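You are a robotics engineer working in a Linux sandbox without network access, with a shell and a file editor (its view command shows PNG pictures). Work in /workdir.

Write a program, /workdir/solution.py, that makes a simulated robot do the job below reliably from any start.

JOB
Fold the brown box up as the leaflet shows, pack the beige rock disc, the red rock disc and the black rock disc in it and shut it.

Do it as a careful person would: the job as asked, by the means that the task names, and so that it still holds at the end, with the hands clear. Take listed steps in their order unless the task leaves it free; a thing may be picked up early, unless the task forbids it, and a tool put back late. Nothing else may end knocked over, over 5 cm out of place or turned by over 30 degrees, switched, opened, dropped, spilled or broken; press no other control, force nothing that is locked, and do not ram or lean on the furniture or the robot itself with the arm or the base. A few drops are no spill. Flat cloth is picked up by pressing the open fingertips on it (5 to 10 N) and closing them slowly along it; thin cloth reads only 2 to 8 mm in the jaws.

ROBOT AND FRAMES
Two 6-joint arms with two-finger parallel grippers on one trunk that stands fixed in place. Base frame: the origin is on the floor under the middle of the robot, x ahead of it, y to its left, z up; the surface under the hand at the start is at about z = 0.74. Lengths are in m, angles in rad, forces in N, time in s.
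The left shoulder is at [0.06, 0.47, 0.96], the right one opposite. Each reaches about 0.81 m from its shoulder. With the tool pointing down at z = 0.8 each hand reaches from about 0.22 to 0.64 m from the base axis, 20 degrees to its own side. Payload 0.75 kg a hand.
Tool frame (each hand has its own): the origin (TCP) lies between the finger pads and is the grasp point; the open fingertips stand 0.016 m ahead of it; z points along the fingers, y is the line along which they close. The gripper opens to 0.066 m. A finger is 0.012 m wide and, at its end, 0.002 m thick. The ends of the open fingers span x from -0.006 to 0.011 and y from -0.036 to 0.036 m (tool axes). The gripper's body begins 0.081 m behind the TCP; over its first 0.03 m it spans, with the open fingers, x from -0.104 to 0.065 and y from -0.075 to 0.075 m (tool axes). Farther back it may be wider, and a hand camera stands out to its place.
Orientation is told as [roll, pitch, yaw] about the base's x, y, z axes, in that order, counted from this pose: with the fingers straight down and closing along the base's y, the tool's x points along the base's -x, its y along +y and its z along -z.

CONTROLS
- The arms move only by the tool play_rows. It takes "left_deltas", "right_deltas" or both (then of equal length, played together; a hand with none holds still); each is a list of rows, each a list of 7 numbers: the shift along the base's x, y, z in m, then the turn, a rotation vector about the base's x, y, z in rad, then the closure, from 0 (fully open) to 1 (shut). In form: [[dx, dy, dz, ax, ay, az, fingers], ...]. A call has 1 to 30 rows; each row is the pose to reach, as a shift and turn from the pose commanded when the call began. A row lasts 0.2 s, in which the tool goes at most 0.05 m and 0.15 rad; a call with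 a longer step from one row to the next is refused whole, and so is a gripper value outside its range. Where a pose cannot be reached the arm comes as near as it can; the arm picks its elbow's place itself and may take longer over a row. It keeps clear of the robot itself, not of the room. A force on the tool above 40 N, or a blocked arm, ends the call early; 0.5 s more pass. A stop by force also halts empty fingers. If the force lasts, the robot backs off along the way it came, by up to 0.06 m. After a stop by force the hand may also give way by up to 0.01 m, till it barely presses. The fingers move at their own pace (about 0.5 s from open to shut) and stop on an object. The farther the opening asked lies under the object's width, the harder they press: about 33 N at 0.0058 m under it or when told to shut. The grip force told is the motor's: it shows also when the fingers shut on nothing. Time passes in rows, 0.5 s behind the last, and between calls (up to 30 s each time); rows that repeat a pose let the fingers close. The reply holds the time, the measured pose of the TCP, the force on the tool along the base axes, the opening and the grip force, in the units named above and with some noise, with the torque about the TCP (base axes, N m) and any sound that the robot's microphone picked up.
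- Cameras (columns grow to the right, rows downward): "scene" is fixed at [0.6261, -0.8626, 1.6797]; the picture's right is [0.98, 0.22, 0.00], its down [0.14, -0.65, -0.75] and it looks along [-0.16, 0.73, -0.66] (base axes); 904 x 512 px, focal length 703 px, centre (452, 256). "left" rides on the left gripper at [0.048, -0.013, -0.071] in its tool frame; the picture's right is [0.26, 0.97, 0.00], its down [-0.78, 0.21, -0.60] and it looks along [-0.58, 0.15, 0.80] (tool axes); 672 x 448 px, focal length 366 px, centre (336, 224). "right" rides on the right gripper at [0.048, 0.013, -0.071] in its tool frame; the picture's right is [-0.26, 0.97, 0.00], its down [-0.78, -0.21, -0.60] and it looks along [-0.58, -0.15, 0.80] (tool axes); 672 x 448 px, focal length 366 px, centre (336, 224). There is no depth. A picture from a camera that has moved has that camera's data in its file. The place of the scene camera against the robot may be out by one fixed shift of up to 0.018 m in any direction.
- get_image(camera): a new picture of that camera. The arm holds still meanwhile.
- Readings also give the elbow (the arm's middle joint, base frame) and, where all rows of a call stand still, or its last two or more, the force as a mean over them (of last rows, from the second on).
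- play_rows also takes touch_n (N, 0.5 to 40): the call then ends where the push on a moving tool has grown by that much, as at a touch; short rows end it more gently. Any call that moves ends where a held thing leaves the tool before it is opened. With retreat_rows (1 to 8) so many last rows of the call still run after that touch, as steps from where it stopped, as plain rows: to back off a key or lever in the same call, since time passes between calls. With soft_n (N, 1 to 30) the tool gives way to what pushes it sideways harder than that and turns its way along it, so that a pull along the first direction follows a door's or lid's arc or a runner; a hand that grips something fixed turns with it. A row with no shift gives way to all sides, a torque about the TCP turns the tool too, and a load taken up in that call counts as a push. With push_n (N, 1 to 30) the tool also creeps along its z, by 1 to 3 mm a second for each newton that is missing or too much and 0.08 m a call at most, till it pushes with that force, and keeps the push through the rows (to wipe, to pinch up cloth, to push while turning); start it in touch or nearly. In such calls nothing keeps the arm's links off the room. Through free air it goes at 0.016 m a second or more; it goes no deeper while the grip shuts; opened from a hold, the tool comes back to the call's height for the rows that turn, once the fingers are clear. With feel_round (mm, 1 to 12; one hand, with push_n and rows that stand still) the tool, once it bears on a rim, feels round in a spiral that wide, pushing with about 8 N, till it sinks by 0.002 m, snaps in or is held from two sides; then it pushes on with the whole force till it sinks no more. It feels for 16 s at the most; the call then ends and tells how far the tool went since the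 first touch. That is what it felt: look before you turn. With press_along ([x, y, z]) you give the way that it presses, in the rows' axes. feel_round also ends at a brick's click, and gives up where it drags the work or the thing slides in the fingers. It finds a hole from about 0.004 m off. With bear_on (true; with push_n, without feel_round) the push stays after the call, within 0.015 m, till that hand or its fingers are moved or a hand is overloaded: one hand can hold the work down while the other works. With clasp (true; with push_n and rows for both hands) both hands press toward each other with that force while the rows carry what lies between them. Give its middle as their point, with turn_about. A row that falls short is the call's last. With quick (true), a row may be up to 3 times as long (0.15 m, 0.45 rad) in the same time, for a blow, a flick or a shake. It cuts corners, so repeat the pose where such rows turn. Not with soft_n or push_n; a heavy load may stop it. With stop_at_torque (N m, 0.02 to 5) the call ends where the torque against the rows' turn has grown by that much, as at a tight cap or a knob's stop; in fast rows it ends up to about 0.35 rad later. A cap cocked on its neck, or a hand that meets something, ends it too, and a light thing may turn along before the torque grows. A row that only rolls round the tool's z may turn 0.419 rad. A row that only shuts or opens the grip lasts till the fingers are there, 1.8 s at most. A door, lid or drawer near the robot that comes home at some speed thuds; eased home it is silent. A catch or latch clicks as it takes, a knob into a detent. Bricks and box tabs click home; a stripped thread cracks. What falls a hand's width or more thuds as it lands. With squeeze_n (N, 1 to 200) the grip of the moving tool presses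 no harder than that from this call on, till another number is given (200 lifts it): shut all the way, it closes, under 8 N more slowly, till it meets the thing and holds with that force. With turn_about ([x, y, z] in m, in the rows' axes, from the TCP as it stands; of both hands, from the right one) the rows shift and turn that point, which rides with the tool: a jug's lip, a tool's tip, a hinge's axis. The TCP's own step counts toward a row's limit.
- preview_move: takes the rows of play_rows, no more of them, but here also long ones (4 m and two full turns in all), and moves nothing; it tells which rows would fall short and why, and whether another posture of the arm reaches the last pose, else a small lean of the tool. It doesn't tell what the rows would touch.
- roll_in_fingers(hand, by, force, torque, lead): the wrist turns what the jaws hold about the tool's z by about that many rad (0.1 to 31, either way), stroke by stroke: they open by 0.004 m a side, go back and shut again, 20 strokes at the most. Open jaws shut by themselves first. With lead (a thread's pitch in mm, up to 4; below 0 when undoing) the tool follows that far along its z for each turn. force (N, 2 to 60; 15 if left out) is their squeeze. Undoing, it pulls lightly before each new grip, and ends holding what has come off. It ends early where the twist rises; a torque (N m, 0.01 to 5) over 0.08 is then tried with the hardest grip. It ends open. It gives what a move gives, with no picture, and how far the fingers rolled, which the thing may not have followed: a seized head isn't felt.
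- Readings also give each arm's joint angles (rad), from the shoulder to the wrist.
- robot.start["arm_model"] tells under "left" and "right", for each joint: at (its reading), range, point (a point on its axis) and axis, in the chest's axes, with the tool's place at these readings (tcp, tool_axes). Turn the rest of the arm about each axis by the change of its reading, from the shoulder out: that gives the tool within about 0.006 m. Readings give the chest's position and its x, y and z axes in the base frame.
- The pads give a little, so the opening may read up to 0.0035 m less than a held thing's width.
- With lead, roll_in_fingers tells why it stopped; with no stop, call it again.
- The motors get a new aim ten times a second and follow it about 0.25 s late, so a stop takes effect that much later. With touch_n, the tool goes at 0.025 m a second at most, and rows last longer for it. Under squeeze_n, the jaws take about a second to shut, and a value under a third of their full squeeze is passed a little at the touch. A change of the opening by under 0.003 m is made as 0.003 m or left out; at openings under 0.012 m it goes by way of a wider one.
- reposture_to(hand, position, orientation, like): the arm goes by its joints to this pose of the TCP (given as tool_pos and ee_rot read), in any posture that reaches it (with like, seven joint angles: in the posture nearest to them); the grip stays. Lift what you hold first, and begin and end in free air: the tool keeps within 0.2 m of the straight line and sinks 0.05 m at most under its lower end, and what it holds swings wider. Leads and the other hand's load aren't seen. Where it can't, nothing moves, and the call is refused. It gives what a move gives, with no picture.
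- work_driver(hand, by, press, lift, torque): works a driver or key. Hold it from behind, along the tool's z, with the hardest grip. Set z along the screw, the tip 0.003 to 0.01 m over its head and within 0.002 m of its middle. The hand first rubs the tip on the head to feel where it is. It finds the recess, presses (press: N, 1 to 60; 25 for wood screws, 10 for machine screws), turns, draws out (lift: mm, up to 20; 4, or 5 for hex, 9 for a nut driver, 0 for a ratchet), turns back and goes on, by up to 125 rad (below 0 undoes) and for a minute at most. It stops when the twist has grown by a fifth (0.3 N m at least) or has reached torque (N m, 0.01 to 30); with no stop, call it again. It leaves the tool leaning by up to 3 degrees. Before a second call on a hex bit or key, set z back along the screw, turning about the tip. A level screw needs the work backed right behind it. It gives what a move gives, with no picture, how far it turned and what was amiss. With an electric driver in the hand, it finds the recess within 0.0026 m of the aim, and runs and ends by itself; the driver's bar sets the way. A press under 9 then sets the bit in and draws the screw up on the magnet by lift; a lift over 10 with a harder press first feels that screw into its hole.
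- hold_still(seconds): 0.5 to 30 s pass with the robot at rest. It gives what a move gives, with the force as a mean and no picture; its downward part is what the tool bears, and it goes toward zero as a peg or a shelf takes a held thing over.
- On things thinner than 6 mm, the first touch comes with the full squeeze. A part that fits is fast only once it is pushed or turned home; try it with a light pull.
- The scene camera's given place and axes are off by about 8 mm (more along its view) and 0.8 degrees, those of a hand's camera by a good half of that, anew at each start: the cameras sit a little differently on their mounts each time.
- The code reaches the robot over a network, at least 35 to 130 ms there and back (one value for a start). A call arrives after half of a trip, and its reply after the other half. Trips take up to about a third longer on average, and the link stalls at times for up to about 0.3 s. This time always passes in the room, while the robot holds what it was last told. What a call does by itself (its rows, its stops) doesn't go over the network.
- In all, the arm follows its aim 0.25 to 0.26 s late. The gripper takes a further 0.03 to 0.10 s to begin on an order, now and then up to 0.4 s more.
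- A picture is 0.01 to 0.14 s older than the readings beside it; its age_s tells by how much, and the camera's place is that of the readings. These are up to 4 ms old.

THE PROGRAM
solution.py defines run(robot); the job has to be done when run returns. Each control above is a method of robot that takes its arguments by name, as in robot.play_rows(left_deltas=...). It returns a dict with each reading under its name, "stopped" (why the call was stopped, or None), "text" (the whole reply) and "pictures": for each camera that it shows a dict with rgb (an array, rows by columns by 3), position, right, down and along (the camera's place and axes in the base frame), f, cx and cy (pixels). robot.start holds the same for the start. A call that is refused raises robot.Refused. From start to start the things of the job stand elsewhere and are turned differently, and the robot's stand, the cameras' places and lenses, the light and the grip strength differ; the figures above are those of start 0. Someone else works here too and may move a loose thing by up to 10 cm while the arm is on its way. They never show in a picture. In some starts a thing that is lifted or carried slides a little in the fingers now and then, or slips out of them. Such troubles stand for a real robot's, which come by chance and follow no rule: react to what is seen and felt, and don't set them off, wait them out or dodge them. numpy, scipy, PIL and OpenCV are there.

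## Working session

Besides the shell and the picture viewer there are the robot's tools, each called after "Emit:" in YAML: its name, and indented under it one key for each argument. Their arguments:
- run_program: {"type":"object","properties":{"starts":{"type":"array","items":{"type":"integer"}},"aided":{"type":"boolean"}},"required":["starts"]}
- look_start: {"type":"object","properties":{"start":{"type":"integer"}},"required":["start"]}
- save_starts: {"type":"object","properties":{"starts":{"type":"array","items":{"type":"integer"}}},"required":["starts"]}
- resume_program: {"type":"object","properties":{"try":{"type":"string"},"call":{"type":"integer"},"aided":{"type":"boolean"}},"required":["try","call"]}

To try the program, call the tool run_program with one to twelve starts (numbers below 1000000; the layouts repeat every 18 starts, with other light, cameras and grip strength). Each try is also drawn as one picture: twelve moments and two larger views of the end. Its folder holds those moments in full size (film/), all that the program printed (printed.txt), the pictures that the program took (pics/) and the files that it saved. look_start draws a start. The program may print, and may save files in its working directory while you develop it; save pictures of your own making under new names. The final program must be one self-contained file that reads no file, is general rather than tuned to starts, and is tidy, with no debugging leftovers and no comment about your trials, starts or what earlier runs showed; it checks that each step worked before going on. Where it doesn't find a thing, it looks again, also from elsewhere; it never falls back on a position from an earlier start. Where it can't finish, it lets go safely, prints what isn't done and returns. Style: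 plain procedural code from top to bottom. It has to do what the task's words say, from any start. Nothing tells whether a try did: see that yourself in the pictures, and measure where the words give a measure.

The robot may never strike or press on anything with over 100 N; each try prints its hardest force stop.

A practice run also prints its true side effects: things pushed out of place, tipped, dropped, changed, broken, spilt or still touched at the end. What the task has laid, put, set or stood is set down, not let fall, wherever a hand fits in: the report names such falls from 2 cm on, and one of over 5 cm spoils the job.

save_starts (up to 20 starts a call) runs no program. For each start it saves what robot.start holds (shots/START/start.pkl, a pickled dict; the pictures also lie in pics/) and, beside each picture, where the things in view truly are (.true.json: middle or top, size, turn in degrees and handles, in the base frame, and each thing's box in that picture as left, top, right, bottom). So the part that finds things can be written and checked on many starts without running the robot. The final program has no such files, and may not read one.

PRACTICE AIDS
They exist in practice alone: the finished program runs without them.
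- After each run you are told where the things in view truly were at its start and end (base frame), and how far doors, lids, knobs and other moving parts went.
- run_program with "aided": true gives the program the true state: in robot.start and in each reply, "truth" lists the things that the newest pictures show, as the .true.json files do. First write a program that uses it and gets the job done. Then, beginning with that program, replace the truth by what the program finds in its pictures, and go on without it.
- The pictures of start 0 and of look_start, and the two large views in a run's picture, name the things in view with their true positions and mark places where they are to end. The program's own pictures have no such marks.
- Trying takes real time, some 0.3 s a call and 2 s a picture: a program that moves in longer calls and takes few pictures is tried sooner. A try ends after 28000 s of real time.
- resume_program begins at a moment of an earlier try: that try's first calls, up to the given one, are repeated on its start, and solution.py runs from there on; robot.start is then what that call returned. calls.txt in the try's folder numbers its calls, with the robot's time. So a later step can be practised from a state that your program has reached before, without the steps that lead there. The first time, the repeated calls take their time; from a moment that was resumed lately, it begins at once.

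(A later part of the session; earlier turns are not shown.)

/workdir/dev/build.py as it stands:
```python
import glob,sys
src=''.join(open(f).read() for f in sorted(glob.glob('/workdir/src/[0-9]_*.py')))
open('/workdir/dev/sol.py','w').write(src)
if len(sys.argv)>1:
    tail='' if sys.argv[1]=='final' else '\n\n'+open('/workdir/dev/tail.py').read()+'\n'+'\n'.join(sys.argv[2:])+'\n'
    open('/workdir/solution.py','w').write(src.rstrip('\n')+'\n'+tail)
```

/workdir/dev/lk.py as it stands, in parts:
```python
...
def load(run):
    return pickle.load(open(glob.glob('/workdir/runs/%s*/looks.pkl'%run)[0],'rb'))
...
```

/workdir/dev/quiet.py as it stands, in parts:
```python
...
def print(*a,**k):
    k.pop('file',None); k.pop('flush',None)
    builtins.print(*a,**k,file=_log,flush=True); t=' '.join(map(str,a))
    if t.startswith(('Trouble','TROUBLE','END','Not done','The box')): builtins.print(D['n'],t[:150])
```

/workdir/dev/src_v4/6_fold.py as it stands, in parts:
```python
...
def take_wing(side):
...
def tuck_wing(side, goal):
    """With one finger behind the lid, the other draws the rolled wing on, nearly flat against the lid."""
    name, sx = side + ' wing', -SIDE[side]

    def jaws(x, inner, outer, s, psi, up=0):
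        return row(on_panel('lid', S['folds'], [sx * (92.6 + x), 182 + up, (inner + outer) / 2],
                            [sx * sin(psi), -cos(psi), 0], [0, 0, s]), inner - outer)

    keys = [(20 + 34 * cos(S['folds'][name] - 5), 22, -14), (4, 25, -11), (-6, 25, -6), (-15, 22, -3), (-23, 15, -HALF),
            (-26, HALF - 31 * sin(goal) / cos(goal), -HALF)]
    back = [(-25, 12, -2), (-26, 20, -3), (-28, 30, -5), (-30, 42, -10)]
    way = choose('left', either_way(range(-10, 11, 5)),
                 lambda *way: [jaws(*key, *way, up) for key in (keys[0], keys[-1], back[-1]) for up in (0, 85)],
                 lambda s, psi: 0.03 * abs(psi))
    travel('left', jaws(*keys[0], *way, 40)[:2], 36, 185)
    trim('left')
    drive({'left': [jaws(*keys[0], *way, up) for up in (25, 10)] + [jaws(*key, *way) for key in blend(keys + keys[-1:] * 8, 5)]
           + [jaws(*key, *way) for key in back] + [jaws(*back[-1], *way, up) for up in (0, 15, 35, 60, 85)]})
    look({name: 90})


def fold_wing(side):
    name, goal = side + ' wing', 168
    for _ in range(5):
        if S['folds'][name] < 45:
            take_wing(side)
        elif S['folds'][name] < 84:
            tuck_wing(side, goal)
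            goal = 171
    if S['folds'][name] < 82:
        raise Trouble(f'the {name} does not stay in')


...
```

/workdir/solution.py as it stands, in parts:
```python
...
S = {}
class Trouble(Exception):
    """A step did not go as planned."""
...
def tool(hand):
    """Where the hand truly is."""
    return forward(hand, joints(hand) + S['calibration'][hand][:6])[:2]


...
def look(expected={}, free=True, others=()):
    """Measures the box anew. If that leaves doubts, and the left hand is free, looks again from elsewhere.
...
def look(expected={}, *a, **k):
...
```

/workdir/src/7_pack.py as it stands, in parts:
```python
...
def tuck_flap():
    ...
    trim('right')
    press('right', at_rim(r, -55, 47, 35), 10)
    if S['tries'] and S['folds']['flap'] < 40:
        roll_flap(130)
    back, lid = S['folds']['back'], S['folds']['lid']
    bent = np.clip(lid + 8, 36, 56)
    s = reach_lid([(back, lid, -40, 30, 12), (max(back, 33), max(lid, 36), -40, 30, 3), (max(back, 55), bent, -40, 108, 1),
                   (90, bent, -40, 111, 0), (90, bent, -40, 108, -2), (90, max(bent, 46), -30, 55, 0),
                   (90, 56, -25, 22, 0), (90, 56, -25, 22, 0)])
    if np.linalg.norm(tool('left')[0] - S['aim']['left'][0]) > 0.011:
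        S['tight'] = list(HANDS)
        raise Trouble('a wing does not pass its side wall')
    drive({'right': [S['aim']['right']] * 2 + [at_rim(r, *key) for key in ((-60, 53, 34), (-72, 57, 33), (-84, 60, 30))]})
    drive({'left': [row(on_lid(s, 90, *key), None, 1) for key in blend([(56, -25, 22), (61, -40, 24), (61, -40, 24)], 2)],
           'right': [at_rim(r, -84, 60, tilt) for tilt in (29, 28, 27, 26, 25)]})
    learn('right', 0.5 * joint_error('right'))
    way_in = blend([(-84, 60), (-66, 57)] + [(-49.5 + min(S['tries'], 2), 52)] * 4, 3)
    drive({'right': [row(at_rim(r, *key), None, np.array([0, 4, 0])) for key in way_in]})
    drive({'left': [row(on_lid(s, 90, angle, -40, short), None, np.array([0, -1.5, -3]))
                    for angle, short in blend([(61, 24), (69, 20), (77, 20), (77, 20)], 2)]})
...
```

Emit:
resume_program:
  try: "163_start484"
  call: 470
  aided: true

```text
start 484: the program ran to its end; ended at 1142 s after 94 calls; force stops 0; side effects: none; picture: runs/171_start484/film.png
truly, at the start (base frame, m): brown box middle [0.324, 0.105, 0.741], turned -54.0 degrees; rock disc middle [0.413, -0.121, 0.753], turned -152.0 degrees; brown box inside top [0.325, 0.106, 0.743], turned -54.0 degrees; rock disc middle [0.467, -0.179, 0.753], turned -137.0 degrees; rock disc middle [0.521, -0.238, 0.753], turned -122.0 degrees; brown box back wall middle [0.391, 0.154, 0.741], turned to -0.0 degrees (shut 90.0, open 0.0); brown box lid middle [0.455, 0.199, 0.741], turned to -0.0 degrees (shut 90.0, open 0.0); brown box left back ear middle [0.322, 0.249, 0.741], turned to 0.0 degrees (shut 90.0, open 0.0); brown box right back ear middle [0.46, 0.058, 0.741], turned to 0.0 degrees (shut 90.0, open 0.0); brown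 box left lid wing middle [0.394, 0.288, 0.741], turned to 0.0 degrees (shut 90.0, open 0.0); brown box left side middle [0.255, 0.201, 0.741], turned to 0.0 degrees (shut 90.0, open 0.0); brown box right lid wing middle [0.52, 0.114, 0.741], turned to 0.0 degrees (shut 90.0, open 0.0); brown box right side middle [0.393, 0.009, 0.741], turned to 0.0 degrees (shut 90.0, open 0.0); brown box lid flap middle [0.514, 0.243, 0.741], turned to 0.0 degrees (shut 90.0, open 0.0); brown box front wall middle [0.257, 0.056, 0.741], turned to -0.0 degrees (shut 90.0, open 0.0); brown box wall top middle [0.236, 0.041, 0.741], turned to -0.0 degrees (shut 90.0, open 0.0)
truly, at the end (base frame, m): brown box middle [0.308, 0.095, 0.741], turned -23.0 degrees; brown box inside top [0.308, 0.097, 0.743], turned -23.0 degrees; brown box back wall middle [0.333, 0.153, 0.763], turned to 87.4 degrees (shut 90.0, open 0.0); brown box left lid wing middle [0.227, 0.136, 0.765], turned to 95.1 degrees (shut 90.0, open 0.0); brown box lid middle [0.311, 0.102, 0.781], turned to 96.0 degrees (shut 90.0, open 0.0); brown box left side middle [0.22, 0.133, 0.763], turned to 91.6 degrees (shut 90.0, open 0.0); disc tray middle [0.468, -0.179, 0.744], turned -137.0 degrees; brown box right lid wing middle [0.392, 0.065, 0.765], turned to 98.1 degrees (shut 90.0, open 0.0); brown box wall top middle [0.285, 0.041, 0.785], turned to 88.0 degrees (shut 90.0, open 0.0); brown box left front ear middle [0.222, 0.069, 0.762], turned to 89.6 degrees (shut 90.0, open 0.0); brown box right side middle [0.397, 0.057, 0.763], turned to 89.8 degrees (shut 90.0, open 0.0); brown box lid flap middle [0.288, 0.049, 0.761], turned to 83.5 degrees (shut 90.0, open 0.0); brown box inner wall middle [0.286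, 0.045, 0.764], turned to 91.0 degrees (shut 90.0, open 0.0); brown box front wall middle [0.283, 0.038, 0.763], turned to 89.3 degrees (shut 90.0, open 0.0)
truly, parts that move: brown box back wall turns from 90 (shut) to 0 (open) degrees: -0 at the start, -0 to 90.6 on the way, 87.4 at the end; brown box lid turns from 90 (shut) to 0 (open) degrees: -0 at the start, -0 to 96 on the way, 96 at the end; brown box left back ear turns from 90 (shut) to 0 (open) degrees: 0 at the start, 0 to 90 on the way, 89.4 at the end; brown box right back ear turns from 90 (shut) to 0 (open) degrees: 0 at the start, 0 to 89.5 on the way, 89.5 at the end; brown box left lid wing turns from 90 (shut) to 0 (open) degrees: 0 at the start, 0 to 95.5 on the way, 95.1 at the end; brown box left side turns from 90 (shut) to 0 (open) degrees: 0 at the start, 0 to 91.6 on the way, 91.6 at the end; brown box right lid wing turns from 90 (shut) to 0 (open) degrees: 0 at the start, 0 to 150.7 on the way, 98.1 at the end; brown box right side turns from 90 (shut) to 0 (open) degrees: 0 at the start, 0 to 89.8 on the way, 89.8 at the end
4
14 press [18, 27, 61, 89, 91] slid [-6.6 -4.   0.2] edge [174. 128.] l [264. 299.] [-0.  1.] r [-54.  48.] [ 3. 20.] d [ 0.5 -0. ]
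      grip left 2.0 [-1.1  0.9 -2.4]
21 unbent [91.6, 32.9, 30.6, -0.3, 88.7, 91.4]
    23 look moved [ 0.4  0.6 -0.1] err [7.5 0.9 0.1] flap -0, lid 31, back 33, left wing 89 cpu 0.4
23 t=1011 tuck_wing('left', 173)
    30 look moved [ 2.4  0.  -1.2] err [ 7.8  0.6 -0.1] left wing 96 cpu 0.6
32 173 [91.6, 32.0, 31.5, -0.2, 95.5, 91.4]
32 t=1024 tuck_wing('right', 176)
      >> 37 play_rows stopped in row 18 (left hand): the held thing left the tool; the commanded pose is now the measured one []
    40 look moved [-3.8 -0.7  2.3] err [8.  0.7 0. ] right wing 99, back 30, right front ear 90 cpu 0.5
42 176 [91.6, 29.8, 30.5, -0.2, 95.5, 98.8]
42 t=1039 roll_flap(130,)
      grip left 2.0 [ 0.7  0.1 -2. ]
    54 look moved [-0.   0.4 -0.2] err [ 7.6  0.3 -0. ] flap 60, lid 24, back 19 cpu 1.7
56 flap [91.6, 18.7, 24.5, 60.0, 95.4, 98.8]
    60 look moved [0.9 1.8 0.3] err [ 7.9  0.4 -0.1]  cpu 0.4
67 press [18, 25, 60, 95, 99] slid [-6.9 -3.7  0.1] edge [179. 126.] l [264. 299.] [-1. -1.] r [-52.  48.] [ 1. 14.] d [-1.4  5. ]
72 reach_lid [91, 53, 60, 95, 99] slid [-7.1 -4.7  0.4] edge [-62.  99.] l [-3. 97.] [2. 2.] r [-53.  48.] [ 1. 14.] d [2.5 2.2]
74 tuck_flap [90, 53, 59, 95, 99] slid [-7.1 -4.7  0.4] edge [-63.  99.] l [-3. 97.] [3. 1.] r [-80.  60.] [ 5. -5.] d [2.5 2.2]
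76 tuck_flap [91, 60, 59, 95, 99] slid [-7.1 -4.7  0.4] edge [-68.  84.] l [-7. 87.] [0. 3.] r [-81.  62.] [-5.  0.] d [1.1 0.8]
78 tuck_flap [87, 63, 100, 95, 99] slid [-6.3 -4.1  1. ] edge [-48.  68.] l [-4. 87.] [3. 8.] r [-47.  49.] [-11.  -1.] d [4.7 1. ]
80 tuck_flap [90, 74, 112, 95, 99] slid [-3.3 -4.5  1.9] edge [-45.  40.] l [-15.  69.] [12. 17.] r [-48.  48.] [-10.  -2.] d [6.9 4.2]
82 tuck_flap [88, 82, 94, 95, 99] slid [-4.2 -4.4  1.9] edge [-54.  29.] l [-22.  64.] [3. 4.] r [-54.  52.] [ 7. -4.] d [ 0.1 -1.1]
84 tuck_flap [88, 83, 94, 95, 99] slid [-4.1 -4.4  2. ] edge [-54.  29.] l [-22.  64.] [3. 4.] r [-96.  85.] [ 6. -3.] d [-0.5 -1.2]
86 shut [87, 96, 84, 95, 98] slid [-4.1 -4.4  2. ] edge [-53.   3.] l [-23.  45.] [1. 5.] r [-97.  85.] [ 6. -2.] d [ 2.1 -1.1]
90 t=1128 overlook('left', [0.313, 0.097, 0.74], np.float64(0.2571622292937703))
    93 look moved [ 2.2 -1.7  2. ] err [ 7.8  0.5 -0. ] lid 96(-5), back 87, flap 84(-33), right back ear 90(-3), left front ear 90 cpu 8.3 [0.98, 0.66, 0.98, 0.89, 0.98]
SHUT
END calls 94 t 1141.6
```

```bash
cd /workdir; cp dev/src_v4/*.py src/; grep -h -A3 "tuck_wing" runs/15[08]_start*/log.txt runs/141_start*/log.txt | grep -o "\(left\|right\) wing [0-9]*([-+][0-9]*)" | sort | uniq -c; python3 - <<'EOF'
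p='/workdir/src/7_pack.py'; s=open(p).read()
s=s.replace('''                   (90, 56, -25, 22, 0), (90, 56, -25, 22, 0)])
''','''                   (90, 56, -25, 22, 0), (90, 56, -25, 22, 0)])
    if np.linalg.norm(tool('left')[0] - S['aim']['left'][0]) > 0.013:
        raise Trouble('the wings do not pass the side walls')
''',1)
open(p,'w').write(s)
p='/workdir/src/6_fold.py'; s=open(p).read()
old='''def fold_wing(side):
    name, goal = side + ' wing', 168
    for _ in range(5):
        if S['folds'][name] < 45:
            take_wing(side)
        elif S['folds'][name] < 84:
            tuck_wing(side, goal)
            goal = 171
'''
new='''def fold_wing(side):
    """Creases a wing till it leans a little inward; one that leans outward would land on the side wall's edge."""
    name, goal = side + ' wing', 171
    for _ in range(5):
        if S['folds'][name] < 45:
            take_wing(side)
        elif S['folds'][name] < 89:
            tuck_wing(side, goal)
            goal = 174
'''
assert old in s
s=s.replace(old,new).replace("    look({name: 90})\n\n\ndef fold_wing","    look({name: 92})\n\n\ndef fold_wing")
open(p,'w').write(s)
EOF
python3 dev/build.py final; diff dev/final_v4.py solution.py; python3 - <<'EOF'
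import pickle,glob,numpy as np
E={'left wing':[],'right wing':[]}
for f in sorted(glob.glob('/workdir/runs/1[45]*_start*/looks.pkl')):
    try: L=pickle.load(open(f,'rb'))
    except Exception: continue
    for a,b in zip(L,L[1:]):
        if a['by']=='tuck_wing':
            n=list(a['expected'])[0]
            if n in (a['folds'] or {}): E[n].append(round(b['state']['folds'][n]-a['folds'][n],1))
for n in E: print(n,np.sort(E[n]))
EOF
```

```text
1426c1426
<     look({name: 90})
---
>     look({name: 92})
1430c1430,1431
<     name, goal = side + ' wing', 168
---
>     """Creases a wing till it leans a little inward; one that leans outward would land on the side wall's edge."""
>     name, goal = side + ' wing', 171
1434c1435
<         elif S['folds'][name] < 84:
---
>         elif S['folds'][name] < 89:
1436c1437
<             goal = 171
---
>             goal = 174
1631a1633,1634
>     if np.linalg.norm(tool('left')[0] - S['aim']['left'][0]) > 0.013:
>         raise Trouble('the wings do not pass the side walls')
left wing [-1.5 -1.  -0.3 -0.   0.2  0.3  0.3  0.4  0.5  0.5  0.5  0.5  0.6  0.6
  0.7  1.   1.4]
right wing [-1.1 -0.7 -0.6 -0.6 -0.6 -0.5 -0.5 -0.4 -0.4 -0.3 -0.3 -0.1 -0.1 -0.1
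 -0.1 -0.1  0.5]
```

```bash
cd /workdir; cp solution.py dev/final_v5.py; python3 -m py_compile solution.py && awk 'length>135' solution.py | wc -l
```

```text
0
```

Emit:
run_program:
  starts: [484,486,489,493,494,495,496,497,500,501,502,503]
  aided: false

```text
start 484: the program ran to its end; ended at 1375 s after 561 calls; force stops 3, the hardest at 45 N; side effects: none; picture: runs/172_start484/film.png
truly, at the start (base frame, m): brown box middle [0.324, 0.105, 0.741], turned -54.0 degrees; rock disc middle [0.413, -0.121, 0.753], turned -152.0 degrees; brown box inside top [0.325, 0.106, 0.743], turned -54.0 degrees; rock disc middle [0.467, -0.179, 0.753], turned -137.0 degrees; rock disc middle [0.521, -0.238, 0.753], turned -122.0 degrees; brown box back wall middle [0.391, 0.154, 0.741], turned to -0.0 degrees (shut 90.0, open 0.0); brown box lid middle [0.455, 0.199, 0.741], turned to -0.0 degrees (shut 90.0, open 0.0); brown box left back ear middle [0.322, 0.249, 0.741], turned to 0.0 degrees (shut 90.0, open 0.0); brown box right back ear middle [0.46, 0.058, 0.741], turned to 0.0 degrees (shut 90.0, open 0.0); brown box left lid wing middle [0.394, 0.288, 0.741], turned to 0.0 degrees (shut 90.0, open 0.0); brown box left side middle [0.255, 0.201, 0.741], turned to 0.0 degrees (shut 90.0, open 0.0); brown box right lid wing middle [0.52, 0.114, 0.741], turned to 0.0 degrees (shut 90.0, open 0.0); brown box right side middle [0.393, 0.009, 0.741], turned to 0.0 degrees (shut 90.0, open 0.0); brown box lid flap middle [0.514, 0.243, 0.741], turned to 0.0 degrees (shut 90.0, open 0.0); brown box front wall middle [0.257, 0.056, 0.741], turned to -0.0 degrees (shut 90.0, open 0.0); brown box wall top middle [0.236, 0.041, 0.741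], turned to -0.0 degrees (shut 90.0, open 0.0)
truly, at the end (base frame, m): brown box middle [0.317, 0.052, 0.742], turned -27.0 degrees; rock disc middle [0.4, -0.099, 0.753], turned -147.0 degrees; brown box inside top [0.317, 0.053, 0.743], turned -27.0 degrees; rock disc middle [0.469, -0.179, 0.753], turned -138.0 degrees; rock disc middle [0.523, -0.238, 0.753], turned -123.0 degrees; brown box left lid wing middle [0.293, 0.246, 0.742], turned to 1.3 degrees (shut 90.0, open 0.0); brown box lid flap middle [0.421, 0.262, 0.742], turned to 1.4 degrees (shut 90.0, open 0.0); brown box lid middle [0.389, 0.196, 0.742], turned to -0.0 degrees (shut 90.0, open 0.0); brown box left back ear middle [0.279, 0.138, 0.763], turned to 83.9 degrees (shut 90.0, open 0.0); disc tray middle [0.469, -0.179, 0.744], turned -138.0 degrees; brown box back wall middle [0.354, 0.126, 0.742], turned to 0.0 degrees (shut 90.0, open 0.0); brown box left side middle [0.23, 0.095, 0.763], turned to 88.7 degrees (shut 90.0, open 0.0); brown box right lid wing middle [0.486, 0.15, 0.742], turned to 0.1 degrees (shut 90.0, open 0.0); brown box right back ear middle [0.409, 0.073, 0.764], turned to 84.5 degrees (shut 90.0, open 0.0)
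truly, parts that move: brown box back wall turns from 90 (shut) to 0 (open) degrees: -0 at the start, -1.7 to 2.4 on the way, 0 at the end; brown box lid turns from 90 (shut) to 0 (open) degrees: -0 at the start, -0.6 to 2 on the way, -0 at the end; brown box left back ear turns from 90 (shut) to 0 (open) degrees: 0 at the start, -49.6 to 151.7 on the way, 83.9 at the end; brown box right back ear turns from 90 (shut) to 0 (open) degrees: 0 at the start, -35.1 to 152.5 on the way, 84.5 at the end; brown box left lid wing turns from 90 (shut) to 0 (open) degrees: 0 at the start, 0 to 1.4 on the way, 1.3 at the end; brown box left side turns from 90 (shut) to 0 (open) degrees: 0 at the start, 0 to 153.8 on the way, 88.7 at the end; brown box right lid wing turns from 90 (shut) to 0 (open) degrees: 0 at the start, 0 to 0.1 on the way, 0.1 at the end; brown box right side turns from 90 (shut) to 0 (open) degrees: 0 at the start, 0 to 150.2 on the way, 88.5 at the end
Trouble while folding the front wall: stopped in row 2 (right hand): the force on the tool passed its limit at 45 N (the readings are from after the stop); the commanded pose is now the measured one
Trouble while folding the front wall: the tabs did not click
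Trouble while folding the front wall: the tabs did not click
Trouble while folding the front wall: stopped in row 2 (right hand): the force on the tool passed its limit at 41 N (the readings are from after the stop); the commanded pose is now the measured one
Trouble while folding the front wall: stopped in row 2 (right hand): the force on the tool passed its limit at 40 N (the readings are from after the stop); the commanded pose is now the measured one
Trouble while folding the front wall: the tabs did not click
Not done: folding the front wall, folding the back wall, folding the wings and the flap, packing the discs, shutting the box

start 486: the program ran to its end; ended at 970 s after 483 calls; force stops 0; side effects: none; picture: runs/172_start486/film.png
truly, at the start (base frame, m): brown box middle [0.317, 0.175, 0.741], turned -45.0 degrees; rock disc middle [0.455, -0.065, 0.753], turned -164.0 degrees; brown box inside top [0.319, 0.176, 0.743], turned -45.0 degrees; rock disc middle [0.496, -0.134, 0.753], turned -149.0 degrees; rock disc middle [0.537, -0.202, 0.753], turned -134.0 degrees; brown box back wall middle [0.376, 0.234, 0.741], turned to -0.0 degrees (shut 90.0, open 0.0); brown box lid middle [0.431, 0.289, 0.741], turned to -0.0 degrees (shut 90.0, open 0.0); brown box right back ear middle [0.459, 0.15, 0.741], turned to 0.0 degrees (shut 90.0, open 0.0); brown box right side middle [0.402, 0.092, 0.741], turned to 0.0 degrees (shut 90.0, open 0.0); brown box left back ear middle [0.292, 0.316, 0.741], turned to 0.0 degrees (shut 90.0, open 0.0); brown box left side middle [0.233, 0.258, 0.741], turned to 0.0 degrees (shut 90.0, open 0.0); brown box front wall middle [0.259, 0.115, 0.741], turned to -0.0 degrees (shut 90.0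, open 0.0); brown box right front ear middle [0.341, 0.031, 0.741], turned to -0.0 degrees (shut 90.0, open 0.0); disc tray middle [0.496, -0.134, 0.744], turned -149.0 degrees; brown box right lid wing middle [0.509, 0.215, 0.741], turned to 0.0 degrees (shut 90.0, open 0.0); brown box left lid wing middle [0.356, 0.367, 0.741], turned to 0.0 degrees (shut 90.0, open 0.0)
truly, at the end (base frame, m): brown box inside top [0.316, 0.084, 0.743], turned -23.0 degrees; brown box back wall middle [0.341, 0.14, 0.763], turned to 87.3 degrees (shut 90.0, open 0.0); brown box left lid wing middle [0.234, 0.123, 0.766], turned to 91.1 degrees (shut 90.0, open 0.0); brown box lid middle [0.319, 0.089, 0.782], turned to 95.6 degrees (shut 90.0, open 0.0); brown box left side middle [0.228, 0.12, 0.763], turned to 91.6 degrees (shut 90.0, open 0.0); disc tray middle [0.496, -0.134, 0.744], turned -149.0 degrees; disc box leaflet middle [0.697, 0.435, 0.873], turned -51.0 degrees; brown box right lid wing middle [0.402, 0.051, 0.766], turned to 90.9 degrees (shut 90.0, open 0.0); brown box wall top middle [0.293, 0.028, 0.784], turned to 91.6 degrees (shut 90.0, open 0.0); brown box left front ear middle [0.23, 0.056, 0.762], turned to 89.6 degrees (shut 90.0, open 0.0)
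truly, parts that move: brown box back wall turns from 90 (shut) to 0 (open) degrees: -0 at the start, -0.8 to 90.6 on the way, 87.3 at the end; brown box lid turns from 90 (shut) to 0 (open) degrees: -0 at the start, -0 to 95.6 on the way, 95.6 at the end; brown box right back ear turns from 90 (shut) to 0 (open) degrees: 0 at the start, -38.7 to 152.4 on the way, 89.3 at the end; brown box right side turns from 90 (shut) to 0 (open) degrees: 0 at the start, 0 to 151.1 on the way, 89.8 at the end; brown box left back ear turns from 90 (shut) to 0 (open) degrees: 0 at the start, -47.2 to 152.6 on the way, 89.4 at the end; brown box left side turns from 90 (shut) to 0 (open) degrees: 0 at the start, 0 to 153.1 on the way, 91.6 at the end; brown box front wall turns from 90 (shut) to 0 (open) degrees: -0 at the start, -1.6 to 90.8 on the way, 89.3 at the end; brown box right front ear turns from 90 (shut) to 0 (open) degrees: -0 at the start, -38.2 to 146 on the way, 89.6 at the end
The box is folded, packed and shut.

start 489: the program ran to its end; ended at 936 s after 433 calls; force stops 0; side effects: none; picture: runs/172_start489/film.png
truly, at the start (base frame, m): brown box middle [0.357, 0.063, 0.741], turned -37.0 degrees; rock disc middle [0.443, -0.185, 0.753], turned -135.0 degrees; brown box inside top [0.358, 0.064, 0.743], turned -37.0 degrees; rock disc middle [0.512, -0.225, 0.753], turned -120.0 degrees; rock disc middle [0.582, -0.265, 0.753], turned -105.0 degrees; disc tray middle [0.512, -0.225, 0.744], turned -120.0 degrees; brown box right front ear middle [0.4, -0.076, 0.741], turned to -0.0 degrees (shut 90.0, open 0.0); brown box front wall middle [0.307, -0.004, 0.741], turned to -0.0 degrees (shut 90.0, open 0.0); brown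 box wall top middle [0.292, -0.024, 0.741], turned to -0.0 degrees (shut 90.0, open 0.0); brown box inner wall middle [0.277, -0.043, 0.741], turned to 0.0 degrees (shut 90.0, open 0.0); brown box left front ear middle [0.211, 0.066, 0.741], turned to -0.0 degrees (shut 90.0, open 0.0); brown box left side middle [0.263, 0.134, 0.741], turned to 0.0 degrees (shut 90.0, open 0.0); brown box back wall middle [0.407, 0.129, 0.741], turned to -0.0 degrees (shut 90.0, open 0.0); brown box right side middle [0.451, -0.008, 0.741], turned to 0.0 degrees (shut 90.0, open 0.0); brown box left back ear middle [0.313, 0.2, 0.741], turned to 0.0 degrees (shut 90.0, open 0.0); brown box right back ear middle [0.501, 0.058, 0.741], turned to 0.0 degrees (shut 90.0, open 0.0)
truly, at the end (base frame, m): brown box middle [0.319, 0.089, 0.741], turned -24.0 degrees; brown box inside top [0.319, 0.09, 0.743], turned -24.0 degrees; brown box back wall middle [0.344, 0.146, 0.763], turned to 87.3 degrees (shut 90.0, open 0.0); disc box leaflet middle [0.651, 0.398, 0.873], turned -46.0 degrees; brown box left lid wing middle [0.238, 0.131, 0.766], turned to 94.0 degrees (shut 90.0, open 0.0); brown box lid middle [0.322, 0.095, 0.782], turned to 95.6 degrees (shut 90.0, open 0.0); disc tray middle [0.512, -0.225, 0.744], turned -120.0 degrees; brown box left side middle [0.231, 0.128, 0.763], turned to 90.6 degrees (shut 90.0, open 0.0); brown box right lid wing middle [0.404, 0.056, 0.766], turned to 90.6 degrees (shut 90.0, open 0.0); brown box wall top middle [0.294, 0.035, 0.784], turned to 90.7 degrees (shut 90.0, open 0.0); brown box left front ear middle [0.232, 0.064, 0.763], turned to 89.6 degrees (shut 90.0, open 0.0); brown box right side middle [0.407, 0.049, 0.763], turned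 to 89.8 degrees (shut 90.0, open 0.0); brown box lid flap middle [0.298, 0.043, 0.762], turned to 83.9 degrees (shut 90.0, open 0.0); brown box inner wall middle [0.296, 0.039, 0.763], turned to 88.3 degrees (shut 90.0, open 0.0)
truly, parts that move: brown box right front ear turns from 90 (shut) to 0 (open) degrees: -0 at the start, -53.8 to 144.2 on the way, 89.5 at the end; brown box front wall turns from 90 (shut) to 0 (open) degrees: -0 at the start, -2.1 to 91.1 on the way, 89.3 at the end; brown box wall top turns from 90 (shut) to 0 (open) degrees: -0 at the start, -0.2 to 98.1 on the way, 90.7 at the end; brown box inner wall turns from 90 (shut) to 0 (open) degrees: 0 at the start, 0 to 109.6 on the way, 88.3 at the end; brown box left front ear turns from 90 (shut) to 0 (open) degrees: -0 at the start, -34.9 to 150.4 on the way, 89.6 at the end; brown box left side turns from 90 (shut) to 0 (open) degrees: 0 at the start, 0 to 150 on the way, 90.6 at the end; brown box back wall turns from 90 (shut) to 0 (open) degrees: -0 at the start, -0.4 to 90.6 on the way, 87.3 at the end; brown box right side turns from 90 (shut) to 0 (open) degrees: 0 at the start, 0 to 155.7 on the way, 89.8 at the end
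The box is folded, packed and shut.

start 493: the program ran to its end; ended at 925 s after 440 calls; force stops 0; side effects: none; picture: runs/172_start493/film.png
truly, at the start (base frame, m): brown box middle [0.37, 0.091, 0.741], turned -44.0 degrees; rock disc middle [0.583, -0.309, 0.753], turned 33.0 degrees; brown box inside top [0.371, 0.093, 0.743], turned -44.0 degrees; rock disc middle [0.523, -0.256, 0.753], turned 48.0 degrees; rock disc middle [0.463, -0.203, 0.753], turned 63.0 degrees; brown box front wall middle [0.312, 0.032, 0.741], turned to -0.0 degrees (shut 90.0, open 0.0); brown box left side middle [0.285, 0.174, 0.741], turned to 0.0 degrees (shut 90.0, open 0.0); brown box back wall middle [0.428, 0.151, 0.741], turned to -0.0 degrees (shut 90.0, open 0.0); brown box wall top middle [0.295, 0.014, 0.741], turned to -0.0 degrees (shut 90.0, open 0.0); brown box left front ear middle [0.226, 0.112, 0.741], turned to -0.0 degrees (shut 90.0, open 0.0); brown box left back ear middle [0.342, 0.233, 0.741], turned to 0.0 degrees (shut 90.0, open 0.0); brown box inner wall middle [0.278, -0.004, 0.741], turned to 0.0 degrees (shut 90.0, open 0.0); brown box right side middle [0.455, 0.009, 0.741], turned to 0.0 degrees (shut 90.0, open 0.0); brown box right front ear middle [0.395, -0.052, 0.741], turned to -0.0 degrees (shut 90.0, open 0.0); brown box lid middle [0.482, 0.207, 0.741], turned to -0.0 degrees (shut 90.0, open 0.0); brown box right back ear middle [0.512, 0.069, 0.741], turned to 0.0 degrees (shut 90.0, open 0.0)
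truly, at the end (base frame, m): brown box middle [0.313, 0.087, 0.741], turned -23.0 degrees; brown box inside top [0.313, 0.088, 0.743], turned -23.0 degrees; brown box back wall middle [0.337, 0.144, 0.763], turned to 87.1 degrees (shut 90.0, open 0.0); disc tray middle [0.523, -0.256, 0.744], turned 48.0 degrees; brown box left lid wing middle [0.231, 0.126, 0.768], turned to 95.7 degrees (shut 90.0, open 0.0); brown box lid middle [0.315, 0.093, 0.783], turned to 94.1 degrees (shut 90.0, open 0.0); brown box left side middle [0.224, 0.124, 0.763], turned to 90.9 degrees (shut 90.0, open 0.0); brown box right lid wing middle [0.399, 0.055, 0.767], turned to 91.6 degrees (shut 90.0, open 0.0); brown box wall top middle [0.29, 0.033, 0.784], turned to 91.5 degrees (shut 90.0, open 0.0); brown box left front ear middle [0.226, 0.06, 0.763], turned to 89.6 degrees (shut 90.0, open 0.0); brown box right side middle [0.401, 0.049, 0.763], turned to 89.7 degrees (shut 90.0, open 0.0); brown box lid flap middle [0.293, 0.04, 0.765], turned to 85.4 degrees (shut 90.0, open 0.0)
truly, parts that move: brown box front wall turns from 90 (shut) to 0 (open) degrees: -0 at the start, -0.9 to 90.8 on the way, 89.3 at the end; brown box left side turns from 90 (shut) to 0 (open) degrees: 0 at the start, 0 to 152.5 on the way, 90.9 at the end; brown box back wall turns from 90 (shut) to 0 (open) degrees: -0 at the start, -0.4 to 90.6 on the way, 87.1 at the end; brown box wall top turns from 90 (shut) to 0 (open) degrees: -0 at the start, -0.2 to 96.6 on the way, 91.5 at the end; brown box left front ear turns from 90 (shut) to 0 (open) degrees: -0 at the start, -44.6 to 141.7 on the way, 89.6 at the end; brown box left back ear turns from 90 (shut) to 0 (open) degrees: 0 at the start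, -45.1 to 152.1 on the way, 89.4 at the end; brown box inner wall turns from 90 (shut) to 0 (open) degrees: 0 at the start, 0 to 109.7 on the way, 87.6 at the end; brown box right side turns from 90 (shut) to 0 (open) degrees: 0 at the start, 0 to 152.6 on the way, 89.7 at the end
The box is folded, packed and shut.

start 494: the program ran to its end; ended at 1308 s after 644 calls; force stops 0; side effects: rock disc was let fall 4 cm into its place; picture: runs/172_start494/film.png
truly, at the start (base frame, m): brown box middle [0.325, 0.159, 0.741], turned -45.0 degrees; rock disc middle [0.553, -0.154, 0.753], turned 27.0 degrees; brown box inside top [0.326, 0.16, 0.743], turned -45.0 degrees; rock disc middle [0.499, -0.095, 0.753], turned 42.0 degrees; rock disc middle [0.446, -0.035, 0.753], turned 57.0 degrees; brown box back wall middle [0.384, 0.218, 0.741], turned to -0.0 degrees (shut 90.0, open 0.0); brown box lid middle [0.439, 0.273, 0.741], turned to -0.0 degrees (shut 90.0, open 0.0); brown box right front ear middle [0.348, 0.015, 0.741], turned to -0.0 degrees (shut 90.0, open 0.0); brown box left back ear middle [0.3, 0.301, 0.741], turned to 0.0 degrees (shut 90.0, open 0.0); brown box right back ear middle [0.467, 0.134, 0.741], turned to 0.0 degrees (shut 90.0, open 0.0); brown box left side middle [0.242, 0.243, 0.741], turned to 0.0 degrees (shut 90.0, open 0.0); brown box right side middle [0.408, 0.075, 0.741], turned to 0.0 degrees (shut 90.0, open 0.0); brown box front wall middle [0.266, 0.1, 0.741], turned to -0.0 degrees (shut 90.0, open 0.0); brown box left lid wing middle [0.365, 0.351, 0.741], turned to 0.0 degrees (shut 90.0, open 0.0); brown box right lid wing middle [0.517, 0.198, 0.741], turned to 0.0 degrees (shut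 90.0, open 0.0); disc tray middle [0.499, -0.095, 0.744], turned 42.0 degrees
truly, at the end (base frame, m): brown box middle [0.29, 0.197, 0.741], turned -43.0 degrees; rock disc middle [0.248, 0.232, 0.752], turned 91.0 degrees; brown box inside top [0.292, 0.198, 0.743], turned -43.0 degrees; rock disc middle [0.379, 0.104, 0.749], turned 68.0 degrees; rock disc middle [0.462, -0.052, 0.753], turned 58.0 degrees; brown box lid flap middle [0.425, 0.343, 0.825], turned to 61.4 degrees (shut 90.0, open 0.0); brown box left lid wing middle [0.323, 0.366, 0.793], turned to 94.9 degrees (shut 90.0, open 0.0); brown box lid middle [0.394, 0.309, 0.778], turned to 22.9 degrees (shut 90.0, open 0.0); brown box left back ear middle [0.277, 0.289, 0.762], turned to 89.2 degrees (shut 90.0, open 0.0); brown box right lid wing middle [0.457, 0.242, 0.793], turned to 91.4 degrees (shut 90.0, open 0.0); brown box back wall middle [0.347, 0.258, 0.745], turned to 9.0 degrees (shut 90.0, open 0.0); brown box left side middle [0.22, 0.262, 0.763], turned to 91.4 degrees (shut 90.0, open 0.0); brown box right back ear middle [0.384, 0.192, 0.763], turned to 85.7 degrees (shut 90.0, open 0.0); brown box wall top middle [0.251, 0.154, 0.784], turned to 92.0 degrees (shut 90.0, open 0.0); brown box right side middle [0.362, 0.131, 0.763], turned to 89.3 degrees (shut 90.0, open 0.0); brown box front wall middle [0.249, 0.152, 0.763], turned to 89.3 degrees (shut 90.0, open 0.0)
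truly, parts that move: brown box back wall turns from 90 (shut) to 0 (open) degrees: -0 at the start, -0.5 to 82.1 on the way, 9 at the end; brown box lid turns from 90 (shut) to 0 (open) degrees: -0 at the start, -0 to 60.5 on the way, 22.9 at the end; brown box right front ear turns from 90 (shut) to 0 (open) degrees: -0 at the start, -50.9 to 141.9 on the way, 89.6 at the end; brown box left back ear turns from 90 (shut) to 0 (open) degrees: 0 at the start, -59.4 to 153.8 on the way, 89.2 at the end; brown box right back ear turns from 90 (shut) to 0 (open) degrees: 0 at the start, -51.3 to 151.7 on the way, 85.7 at the end; brown box left side turns from 90 (shut) to 0 (open) degrees: 0 at the start, 0 to 156.6 on the way, 91.4 at the end; brown box right side turns from 90 (shut) to 0 (open) degrees: 0 at the start, 0 to 154.8 on the way, 89.3 at the end; brown box front wall turns from 90 (shut) to 0 (open) degrees: -0 at the start, -2.3 to 90.8 on the way, 89.3 at the end
Trouble while packing the discs: the red disc cannot be packed
Trouble while packing the discs: the box cannot be made out
Trouble while packing the discs: the box cannot be made out
Trouble while packing the discs: the right arm has no room to work here
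Trouble while packing the discs: the right arm has no room to work here
Trouble while packing the discs: the right arm has no room to work here
Not done: packing the discs, shutting the box

start 495: the program ran to its end; ended at 1116 s after 586 calls; force stops 0; side effects: rock disc was let fall 5 cm into its place; picture: runs/172_start495/film.png
truly, at the start (base frame, m): brown box middle [0.294, 0.091, 0.741], turned -36.0 degrees; rock disc middle [0.619, -0.18, 0.753], turned 59.0 degrees; brown box inside top [0.295, 0.093, 0.743], turned -36.0 degrees; rock disc middle [0.542, -0.157, 0.753], turned 74.0 degrees; rock disc middle [0.465, -0.135, 0.753], turned 89.0 degrees; brown box right front ear middle [0.339, -0.047, 0.741], turned to -0.0 degrees (shut 90.0, open 0.0); brown box left side middle [0.198, 0.161, 0.741], turned to 0.0 degrees (shut 90.0, open 0.0); brown box back wall middle [0.343, 0.159, 0.741], turned to -0.0 degrees (shut 90.0, open 0.0); brown box front wall middle [0.245, 0.024, 0.741], turned to -0.0 degrees (shut 90.0, open 0.0); brown box inner wall middle [0.216, -0.016, 0.741], turned to -0.0 degrees (shut 90.0, open 0.0); brown box left back ear middle [0.247, 0.228, 0.741], turned to 0.0 degrees (shut 90.0, open 0.0); brown box wall top middle [0.23, 0.004, 0.741], turned to -0.0 degrees (shut 90.0, open 0.0); brown box right side middle [0.389, 0.022, 0.741], turned to 0.0 degrees (shut 90.0, open 0.0); brown box left front ear middle [0.148, 0.092, 0.741], turned to -0.0 degrees (shut 90.0, open 0.0); brown box lid middle [0.389, 0.222, 0.741], turned to -0.0 degrees (shut 90.0, open 0.0); brown box left lid wing middle [0.303, 0.287, 0.741], turned to 0.0 degrees (shut 90.0, open 0.0)
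truly, at the end (base frame, m): brown box middle [0.401, 0.131, 0.741], turned -73.0 degrees; rock disc middle [0.412, 0.094, 0.752], turned 96.0 degrees; brown box inside top [0.403, 0.131, 0.743], turned -73.0 degrees; rock disc middle [0.444, 0.066, 0.752], turned 47.0 degrees; rock disc middle [0.315, 0.081, 0.749], turned 170.0 degrees; brown box left lid wing middle [0.511, 0.259, 0.798], turned to 94.9 degrees (shut 90.0, open 0.0); brown box left side middle [0.373, 0.223, 0.763], turned to 91.1 degrees (shut 90.0, open 0.0); brown box left back ear middle [0.436, 0.217, 0.762], turned to 89.1 degrees (shut 90.0, open 0.0); brown box wall top middle [0.345, 0.114, 0.784], turned to 91.6 degrees (shut 90.0, open 0.0); brown box lid flap middle [0.585, 0.187, 0.834], turned to 61.0 degrees (shut 90.0, open 0.0); brown box inner wall middle [0.349, 0.115, 0.763], turned to 87.5 degrees (shut 90.0, open 0.0); brown box front wall middle [0.342, 0.113, 0.763], turned to 89.3 degrees (shut 90.0, open 0.0); brown box lid middle [0.544, 0.175, 0.783], turned to 25.2 degrees (shut 90.0, open 0.0); brown box back wall middle [0.48, 0.155, 0.746], turned to 11.1 degrees (shut 90.0, open 0.0); brown box right back ear middle [0.48, 0.08, 0.763], turned to 85.5 degrees (shut 90.0, open 0.0); disc tray middle [0.542, -0.158, 0.744], turned 74.0 degrees
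truly, parts that move: brown box right front ear turns from 90 (shut) to 0 (open) degrees: -0 at the start, -40.3 to 139.1 on the way, 89.6 at the end; brown box left side turns from 90 (shut) to 0 (open) degrees: 0 at the start, 0 to 151.6 on the way, 91.1 at the end; brown box back wall turns from 90 (shut) to 0 (open) degrees: -0 at the start, -0.7 to 83.2 on the way, 11.1 at the end; brown box front wall turns from 90 (shut) to 0 (open) degrees: -0 at the start, -2 to 90.8 on the way, 89.3 at the end; brown box inner wall turns from 90 (shut) to 0 (open) degrees: -0 at the start, -0 to 109.5 on the way, 87.5 at the end; brown box left back ear turns from 90 (shut) to 0 (open) degrees: 0 at the start, -41.5 to 154.4 on the way, 89.1 at the end; brown box wall top turns from 90 (shut) to 0 (open) degrees: -0 at the start, -0.2 to 98.6 on the way, 91.6 at the end; brown box right side turns from 90 (shut) to 0 (open) degrees: 0 at the start, 0 to 151.7 on the way, 90.5 at the end
Trouble while packing the discs: a pose is out of the right arm's reach
Trouble while packing the discs: the right arm has no room to work here
Trouble while packing the discs: the right arm has no room to work here
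Trouble while packing the discs: the right arm has no room to work here
Trouble while packing the discs: the right arm has no room to work here
Trouble while packing the discs: the right arm has no room to work here
Not done: packing the discs, shutting the box

start 496: the program ran to its end; ended at 939 s after 440 calls; force stops 0; side effects: none; picture: runs/172_start496/film.png
truly, at the start (base frame, m): brown box middle [0.32, 0.101, 0.741], turned -53.0 degrees; rock disc middle [0.485, -0.111, 0.753], turned -156.0 degrees; brown box inside top [0.321, 0.102, 0.743], turned -53.0 degrees; rock disc middle [0.535, -0.174, 0.753], turned -141.0 degrees; rock disc middle [0.585, -0.236, 0.753], turned -126.0 degrees; brown box back wall middle [0.386, 0.151, 0.741], turned to -0.0 degrees (shut 90.0, open 0.0); brown box right side middle [0.391, 0.007, 0.741], turned to 0.0 degrees (shut 90.0, open 0.0); brown box front wall middle [0.253, 0.051, 0.741], turned to -0.0 degrees (shut 90.0, open 0.0); brown box right back ear middle [0.456, 0.057, 0.741], turned to 0.0 degrees (shut 90.0, open 0.0); brown box wall top middle [0.233, 0.037, 0.741], turned to -0.0 degrees (shut 90.0, open 0.0); brown box right front ear middle [0.322, -0.044, 0.741], turned to -0.0 degrees (shut 90.0, open 0.0); brown box inner wall middle [0.214, 0.022, 0.741], turned to 0.0 degrees (shut 90.0, open 0.0); brown box left side middle [0.249, 0.196, 0.741], turned to 0.0 degrees (shut 90.0, open 0.0); brown box lid middle [0.448, 0.198, 0.741], turned to -0.0 degrees (shut 90.0, open 0.0); brown box left back ear middle [0.315, 0.245, 0.741], turned to 0.0 degrees (shut 90.0, open 0.0); brown box left front ear middle [0.18, 0.145, 0.741], turned to -0.0 degrees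 (shut 90.0, open 0.0)
truly, at the end (base frame, m): brown box middle [0.322, 0.102, 0.741], turned -22.0 degrees; brown box inside top [0.323, 0.104, 0.743], turned -22.0 degrees; brown box back wall middle [0.345, 0.16, 0.763], turned to 87.3 degrees (shut 90.0, open 0.0); brown box lid middle [0.325, 0.109, 0.782], turned to 95.6 degrees (shut 90.0, open 0.0); brown box left lid wing middle [0.239, 0.141, 0.766], turned to 91.8 degrees (shut 90.0, open 0.0); brown box left side middle [0.233, 0.138, 0.763], turned to 90.4 degrees (shut 90.0, open 0.0); disc tray middle [0.537, -0.175, 0.744], turned -141.0 degrees; brown box right lid wing middle [0.41, 0.073, 0.766], turned to 91.1 degrees (shut 90.0, open 0.0); brown box wall top middle [0.301, 0.048, 0.785], turned to 87.6 degrees (shut 90.0, open 0.0); brown box left front ear middle [0.236, 0.073, 0.763], turned to 89.5 degrees (shut 90.0, open 0.0); brown box right side middle [0.412, 0.067, 0.763], turned to 89.8 degrees (shut 90.0, open 0.0); brown box lid flap middle [0.304, 0.055, 0.761], turned to 83.9 degrees (shut 90.0, open 0.0); brown box inner wall middle [0.302, 0.051, 0.764], turned to 91.5 degrees (shut 90.0, open 0.0); brown box front wall middle [0.3, 0.045, 0.763], turned to 89.3 degrees (shut 90.0, open 0.0)
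truly, parts that move: brown box back wall turns from 90 (shut) to 0 (open) degrees: -0 at the start, -0.4 to 90.6 on the way, 87.3 at the end; brown box right side turns from 90 (shut) to 0 (open) degrees: 0 at the start, 0 to 155.6 on the way, 89.8 at the end; brown box front wall turns from 90 (shut) to 0 (open) degrees: -0 at the start, -2 to 90.7 on the way, 89.3 at the end; brown box right back ear turns from 90 (shut) to 0 (open) degrees: 0 at the start, -53.8 to 150.3 on the way, 89.3 at the end; brown box wall top turns from 90 (shut) to 0 (open) degrees: -0 at the start, -0.1 to 98.3 on the way, 87.6 at the end; brown box right front ear turns from 90 (shut) to 0 (open) degrees: -0 at the start, -53.4 to 144.9 on the way, 89.5 at the end; brown box inner wall turns from 90 (shut) to 0 (open) degrees: 0 at the start, 0 to 109.7 on the way, 91.5 at the end; brown box left side turns from 90 (shut) to 0 (open) degrees: 0 at the start, 0 to 154.5 on the way, 90.4 at the end
The box is folded, packed and shut.

start 497: the program ran to its end; ended at 934 s after 441 calls; force stops 0; side effects: none; picture: runs/172_start497/film.png
truly, at the start (base frame, m): brown box middle [0.364, 0.066, 0.741], turned -52.0 degrees; rock disc middle [0.675, -0.243, 0.753], turned 28.0 degrees; brown box inside top [0.366, 0.067, 0.743], turned -52.0 degrees; rock disc middle [0.62, -0.184, 0.753], turned 43.0 degrees; rock disc middle [0.565, -0.126, 0.753], turned 58.0 degrees; brown box right front ear middle [0.369, -0.08, 0.741], turned to -0.0 degrees (shut 90.0, open 0.0); brown box right side middle [0.437, -0.027, 0.741], turned to 0.0 degrees (shut 90.0, open 0.0); disc tray middle [0.62, -0.184, 0.744], turned 43.0 degrees; brown box left front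 ear middle [0.224, 0.107, 0.741], turned to -0.0 degrees (shut 90.0, open 0.0); brown box front wall middle [0.298, 0.015, 0.741], turned to -0.0 degrees (shut 90.0, open 0.0); brown box wall top middle [0.279, 0.0, 0.741], turned to -0.0 degrees (shut 90.0, open 0.0); brown box inner wall middle [0.259, -0.015, 0.741], turned to 0.0 degrees (shut 90.0, open 0.0); brown box left side middle [0.292, 0.159, 0.741], turned to 0.0 degrees (shut 90.0, open 0.0); brown box right back ear middle [0.502, 0.023, 0.741], turned to 0.0 degrees (shut 90.0, open 0.0); brown box left back ear middle [0.357, 0.21, 0.741], turned to 0.0 degrees (shut 90.0, open 0.0); brown box back wall middle [0.43, 0.117, 0.741], turned to -0.0 degrees (shut 90.0, open 0.0)
truly, at the end (base frame, m): brown box inside top [0.292, 0.102, 0.743], turned -25.0 degrees; brown box back wall middle [0.317, 0.157, 0.763], turned to 87.2 degrees (shut 90.0, open 0.0); brown box lid middle [0.294, 0.107, 0.782], turned to 95.4 degrees (shut 90.0, open 0.0); brown box left lid wing middle [0.21, 0.144, 0.766], turned to 91.5 degrees (shut 90.0, open 0.0); brown box left side middle [0.204, 0.141, 0.763], turned to 90.5 degrees (shut 90.0, open 0.0); disc box leaflet middle [0.672, 0.39, 0.873], turned -51.0 degrees; brown box right lid wing middle [0.376, 0.066, 0.766], turned to 90.7 degrees (shut 90.0, open 0.0); brown box wall top middle [0.266, 0.047, 0.784], turned to 91.9 degrees (shut 90.0, open 0.0); brown box right side middle [0.379, 0.06, 0.763], turned to 89.7 degrees (shut 90.0, open 0.0); brown box lid flap middle [0.27, 0.055, 0.762], turned to 84.1 degrees (shut 90.0, open 0.0); brown box inner wall middle [0.268, 0.051, 0.763], turned to 87.2 degrees (shut 90.0, open 0.0); brown box front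 wall middle [0.265, 0.044, 0.763], turned to 89.3 degrees (shut 90.0, open 0.0)
truly, parts that move: brown box right front ear turns from 90 (shut) to 0 (open) degrees: -0 at the start, -69.3 to 144.1 on the way, 89.5 at the end; brown box right side turns from 90 (shut) to 0 (open) degrees: 0 at the start, 0 to 160.3 on the way, 89.7 at the end; brown box left front ear turns from 90 (shut) to 0 (open) degrees: -0 at the start, -55.5 to 147.5 on the way, 89.6 at the end; brown box front wall turns from 90 (shut) to 0 (open) degrees: -0 at the start, -1.9 to 91.1 on the way, 89.3 at the end; brown box wall top turns from 90 (shut) to 0 (open) degrees: -0 at the start, -0.2 to 98.3 on the way, 91.9 at the end; brown box inner wall turns from 90 (shut) to 0 (open) degrees: 0 at the start, 0 to 109.7 on the way, 87.2 at the end; brown box left side turns from 90 (shut) to 0 (open) degrees: 0 at the start, 0 to 155.6 on the way, 90.5 at the end; brown box right back ear turns from 90 (shut) to 0 (open) degrees: 0 at the start, -69.7 to 151.8 on the way, 89.3 at the end
The box is folded, packed and shut.

start 500: the program ran to its end; ended at 929 s after 459 calls; force stops 0; side effects: none; picture: runs/172_start500/film.png
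truly, at the start (base frame, m): brown box middle [0.313, 0.075, 0.741], turned -62.0 degrees; rock disc middle [0.487, -0.065, 0.753], turned -168.0 degrees; brown box inside top [0.314, 0.076, 0.743], turned -62.0 degrees; rock disc middle [0.524, -0.136, 0.753], turned -153.0 degrees; rock disc middle [0.56, -0.207, 0.753], turned -138.0 degrees; brown box back wall middle [0.386, 0.114, 0.741], turned to -0.0 degrees (shut 90.0, open 0.0); brown box lid middle [0.455, 0.151, 0.741], turned to -0.0 degrees (shut 90.0, open 0.0); brown box left back ear middle [0.33, 0.218, 0.741], turned to 0.0 degrees (shut 90.0, open 0.0); brown box left lid wing middle [0.407, 0.248, 0.741], turned to 0.0 degrees (shut 90.0, open 0.0); brown box left side middle [0.257, 0.179, 0.741], turned to 0.0 degrees (shut 90.0, open 0.0); brown box lid flap middle [0.52, 0.186, 0.741], turned to 0.0 degrees (shut 90.0, open 0.0); brown box right lid wing middle [0.508, 0.058, 0.741], turned to 0.0 degrees (shut 90.0, open 0.0); brown box right back ear middle [0.441, 0.01, 0.741], turned to 0.0 degrees (shut 90.0, open 0.0); brown box right front ear middle [0.294, -0.069, 0.741], turned to -0.0 degrees (shut 90.0, open 0.0); brown box front wall middle [0.24, 0.036, 0.741], turned to -0.0 degrees (shut 90.0, open 0.0); brown box right side middle [0.369, -0.029, 0.741], turned to 0.0 degrees (shut 90.0, open 0.0)
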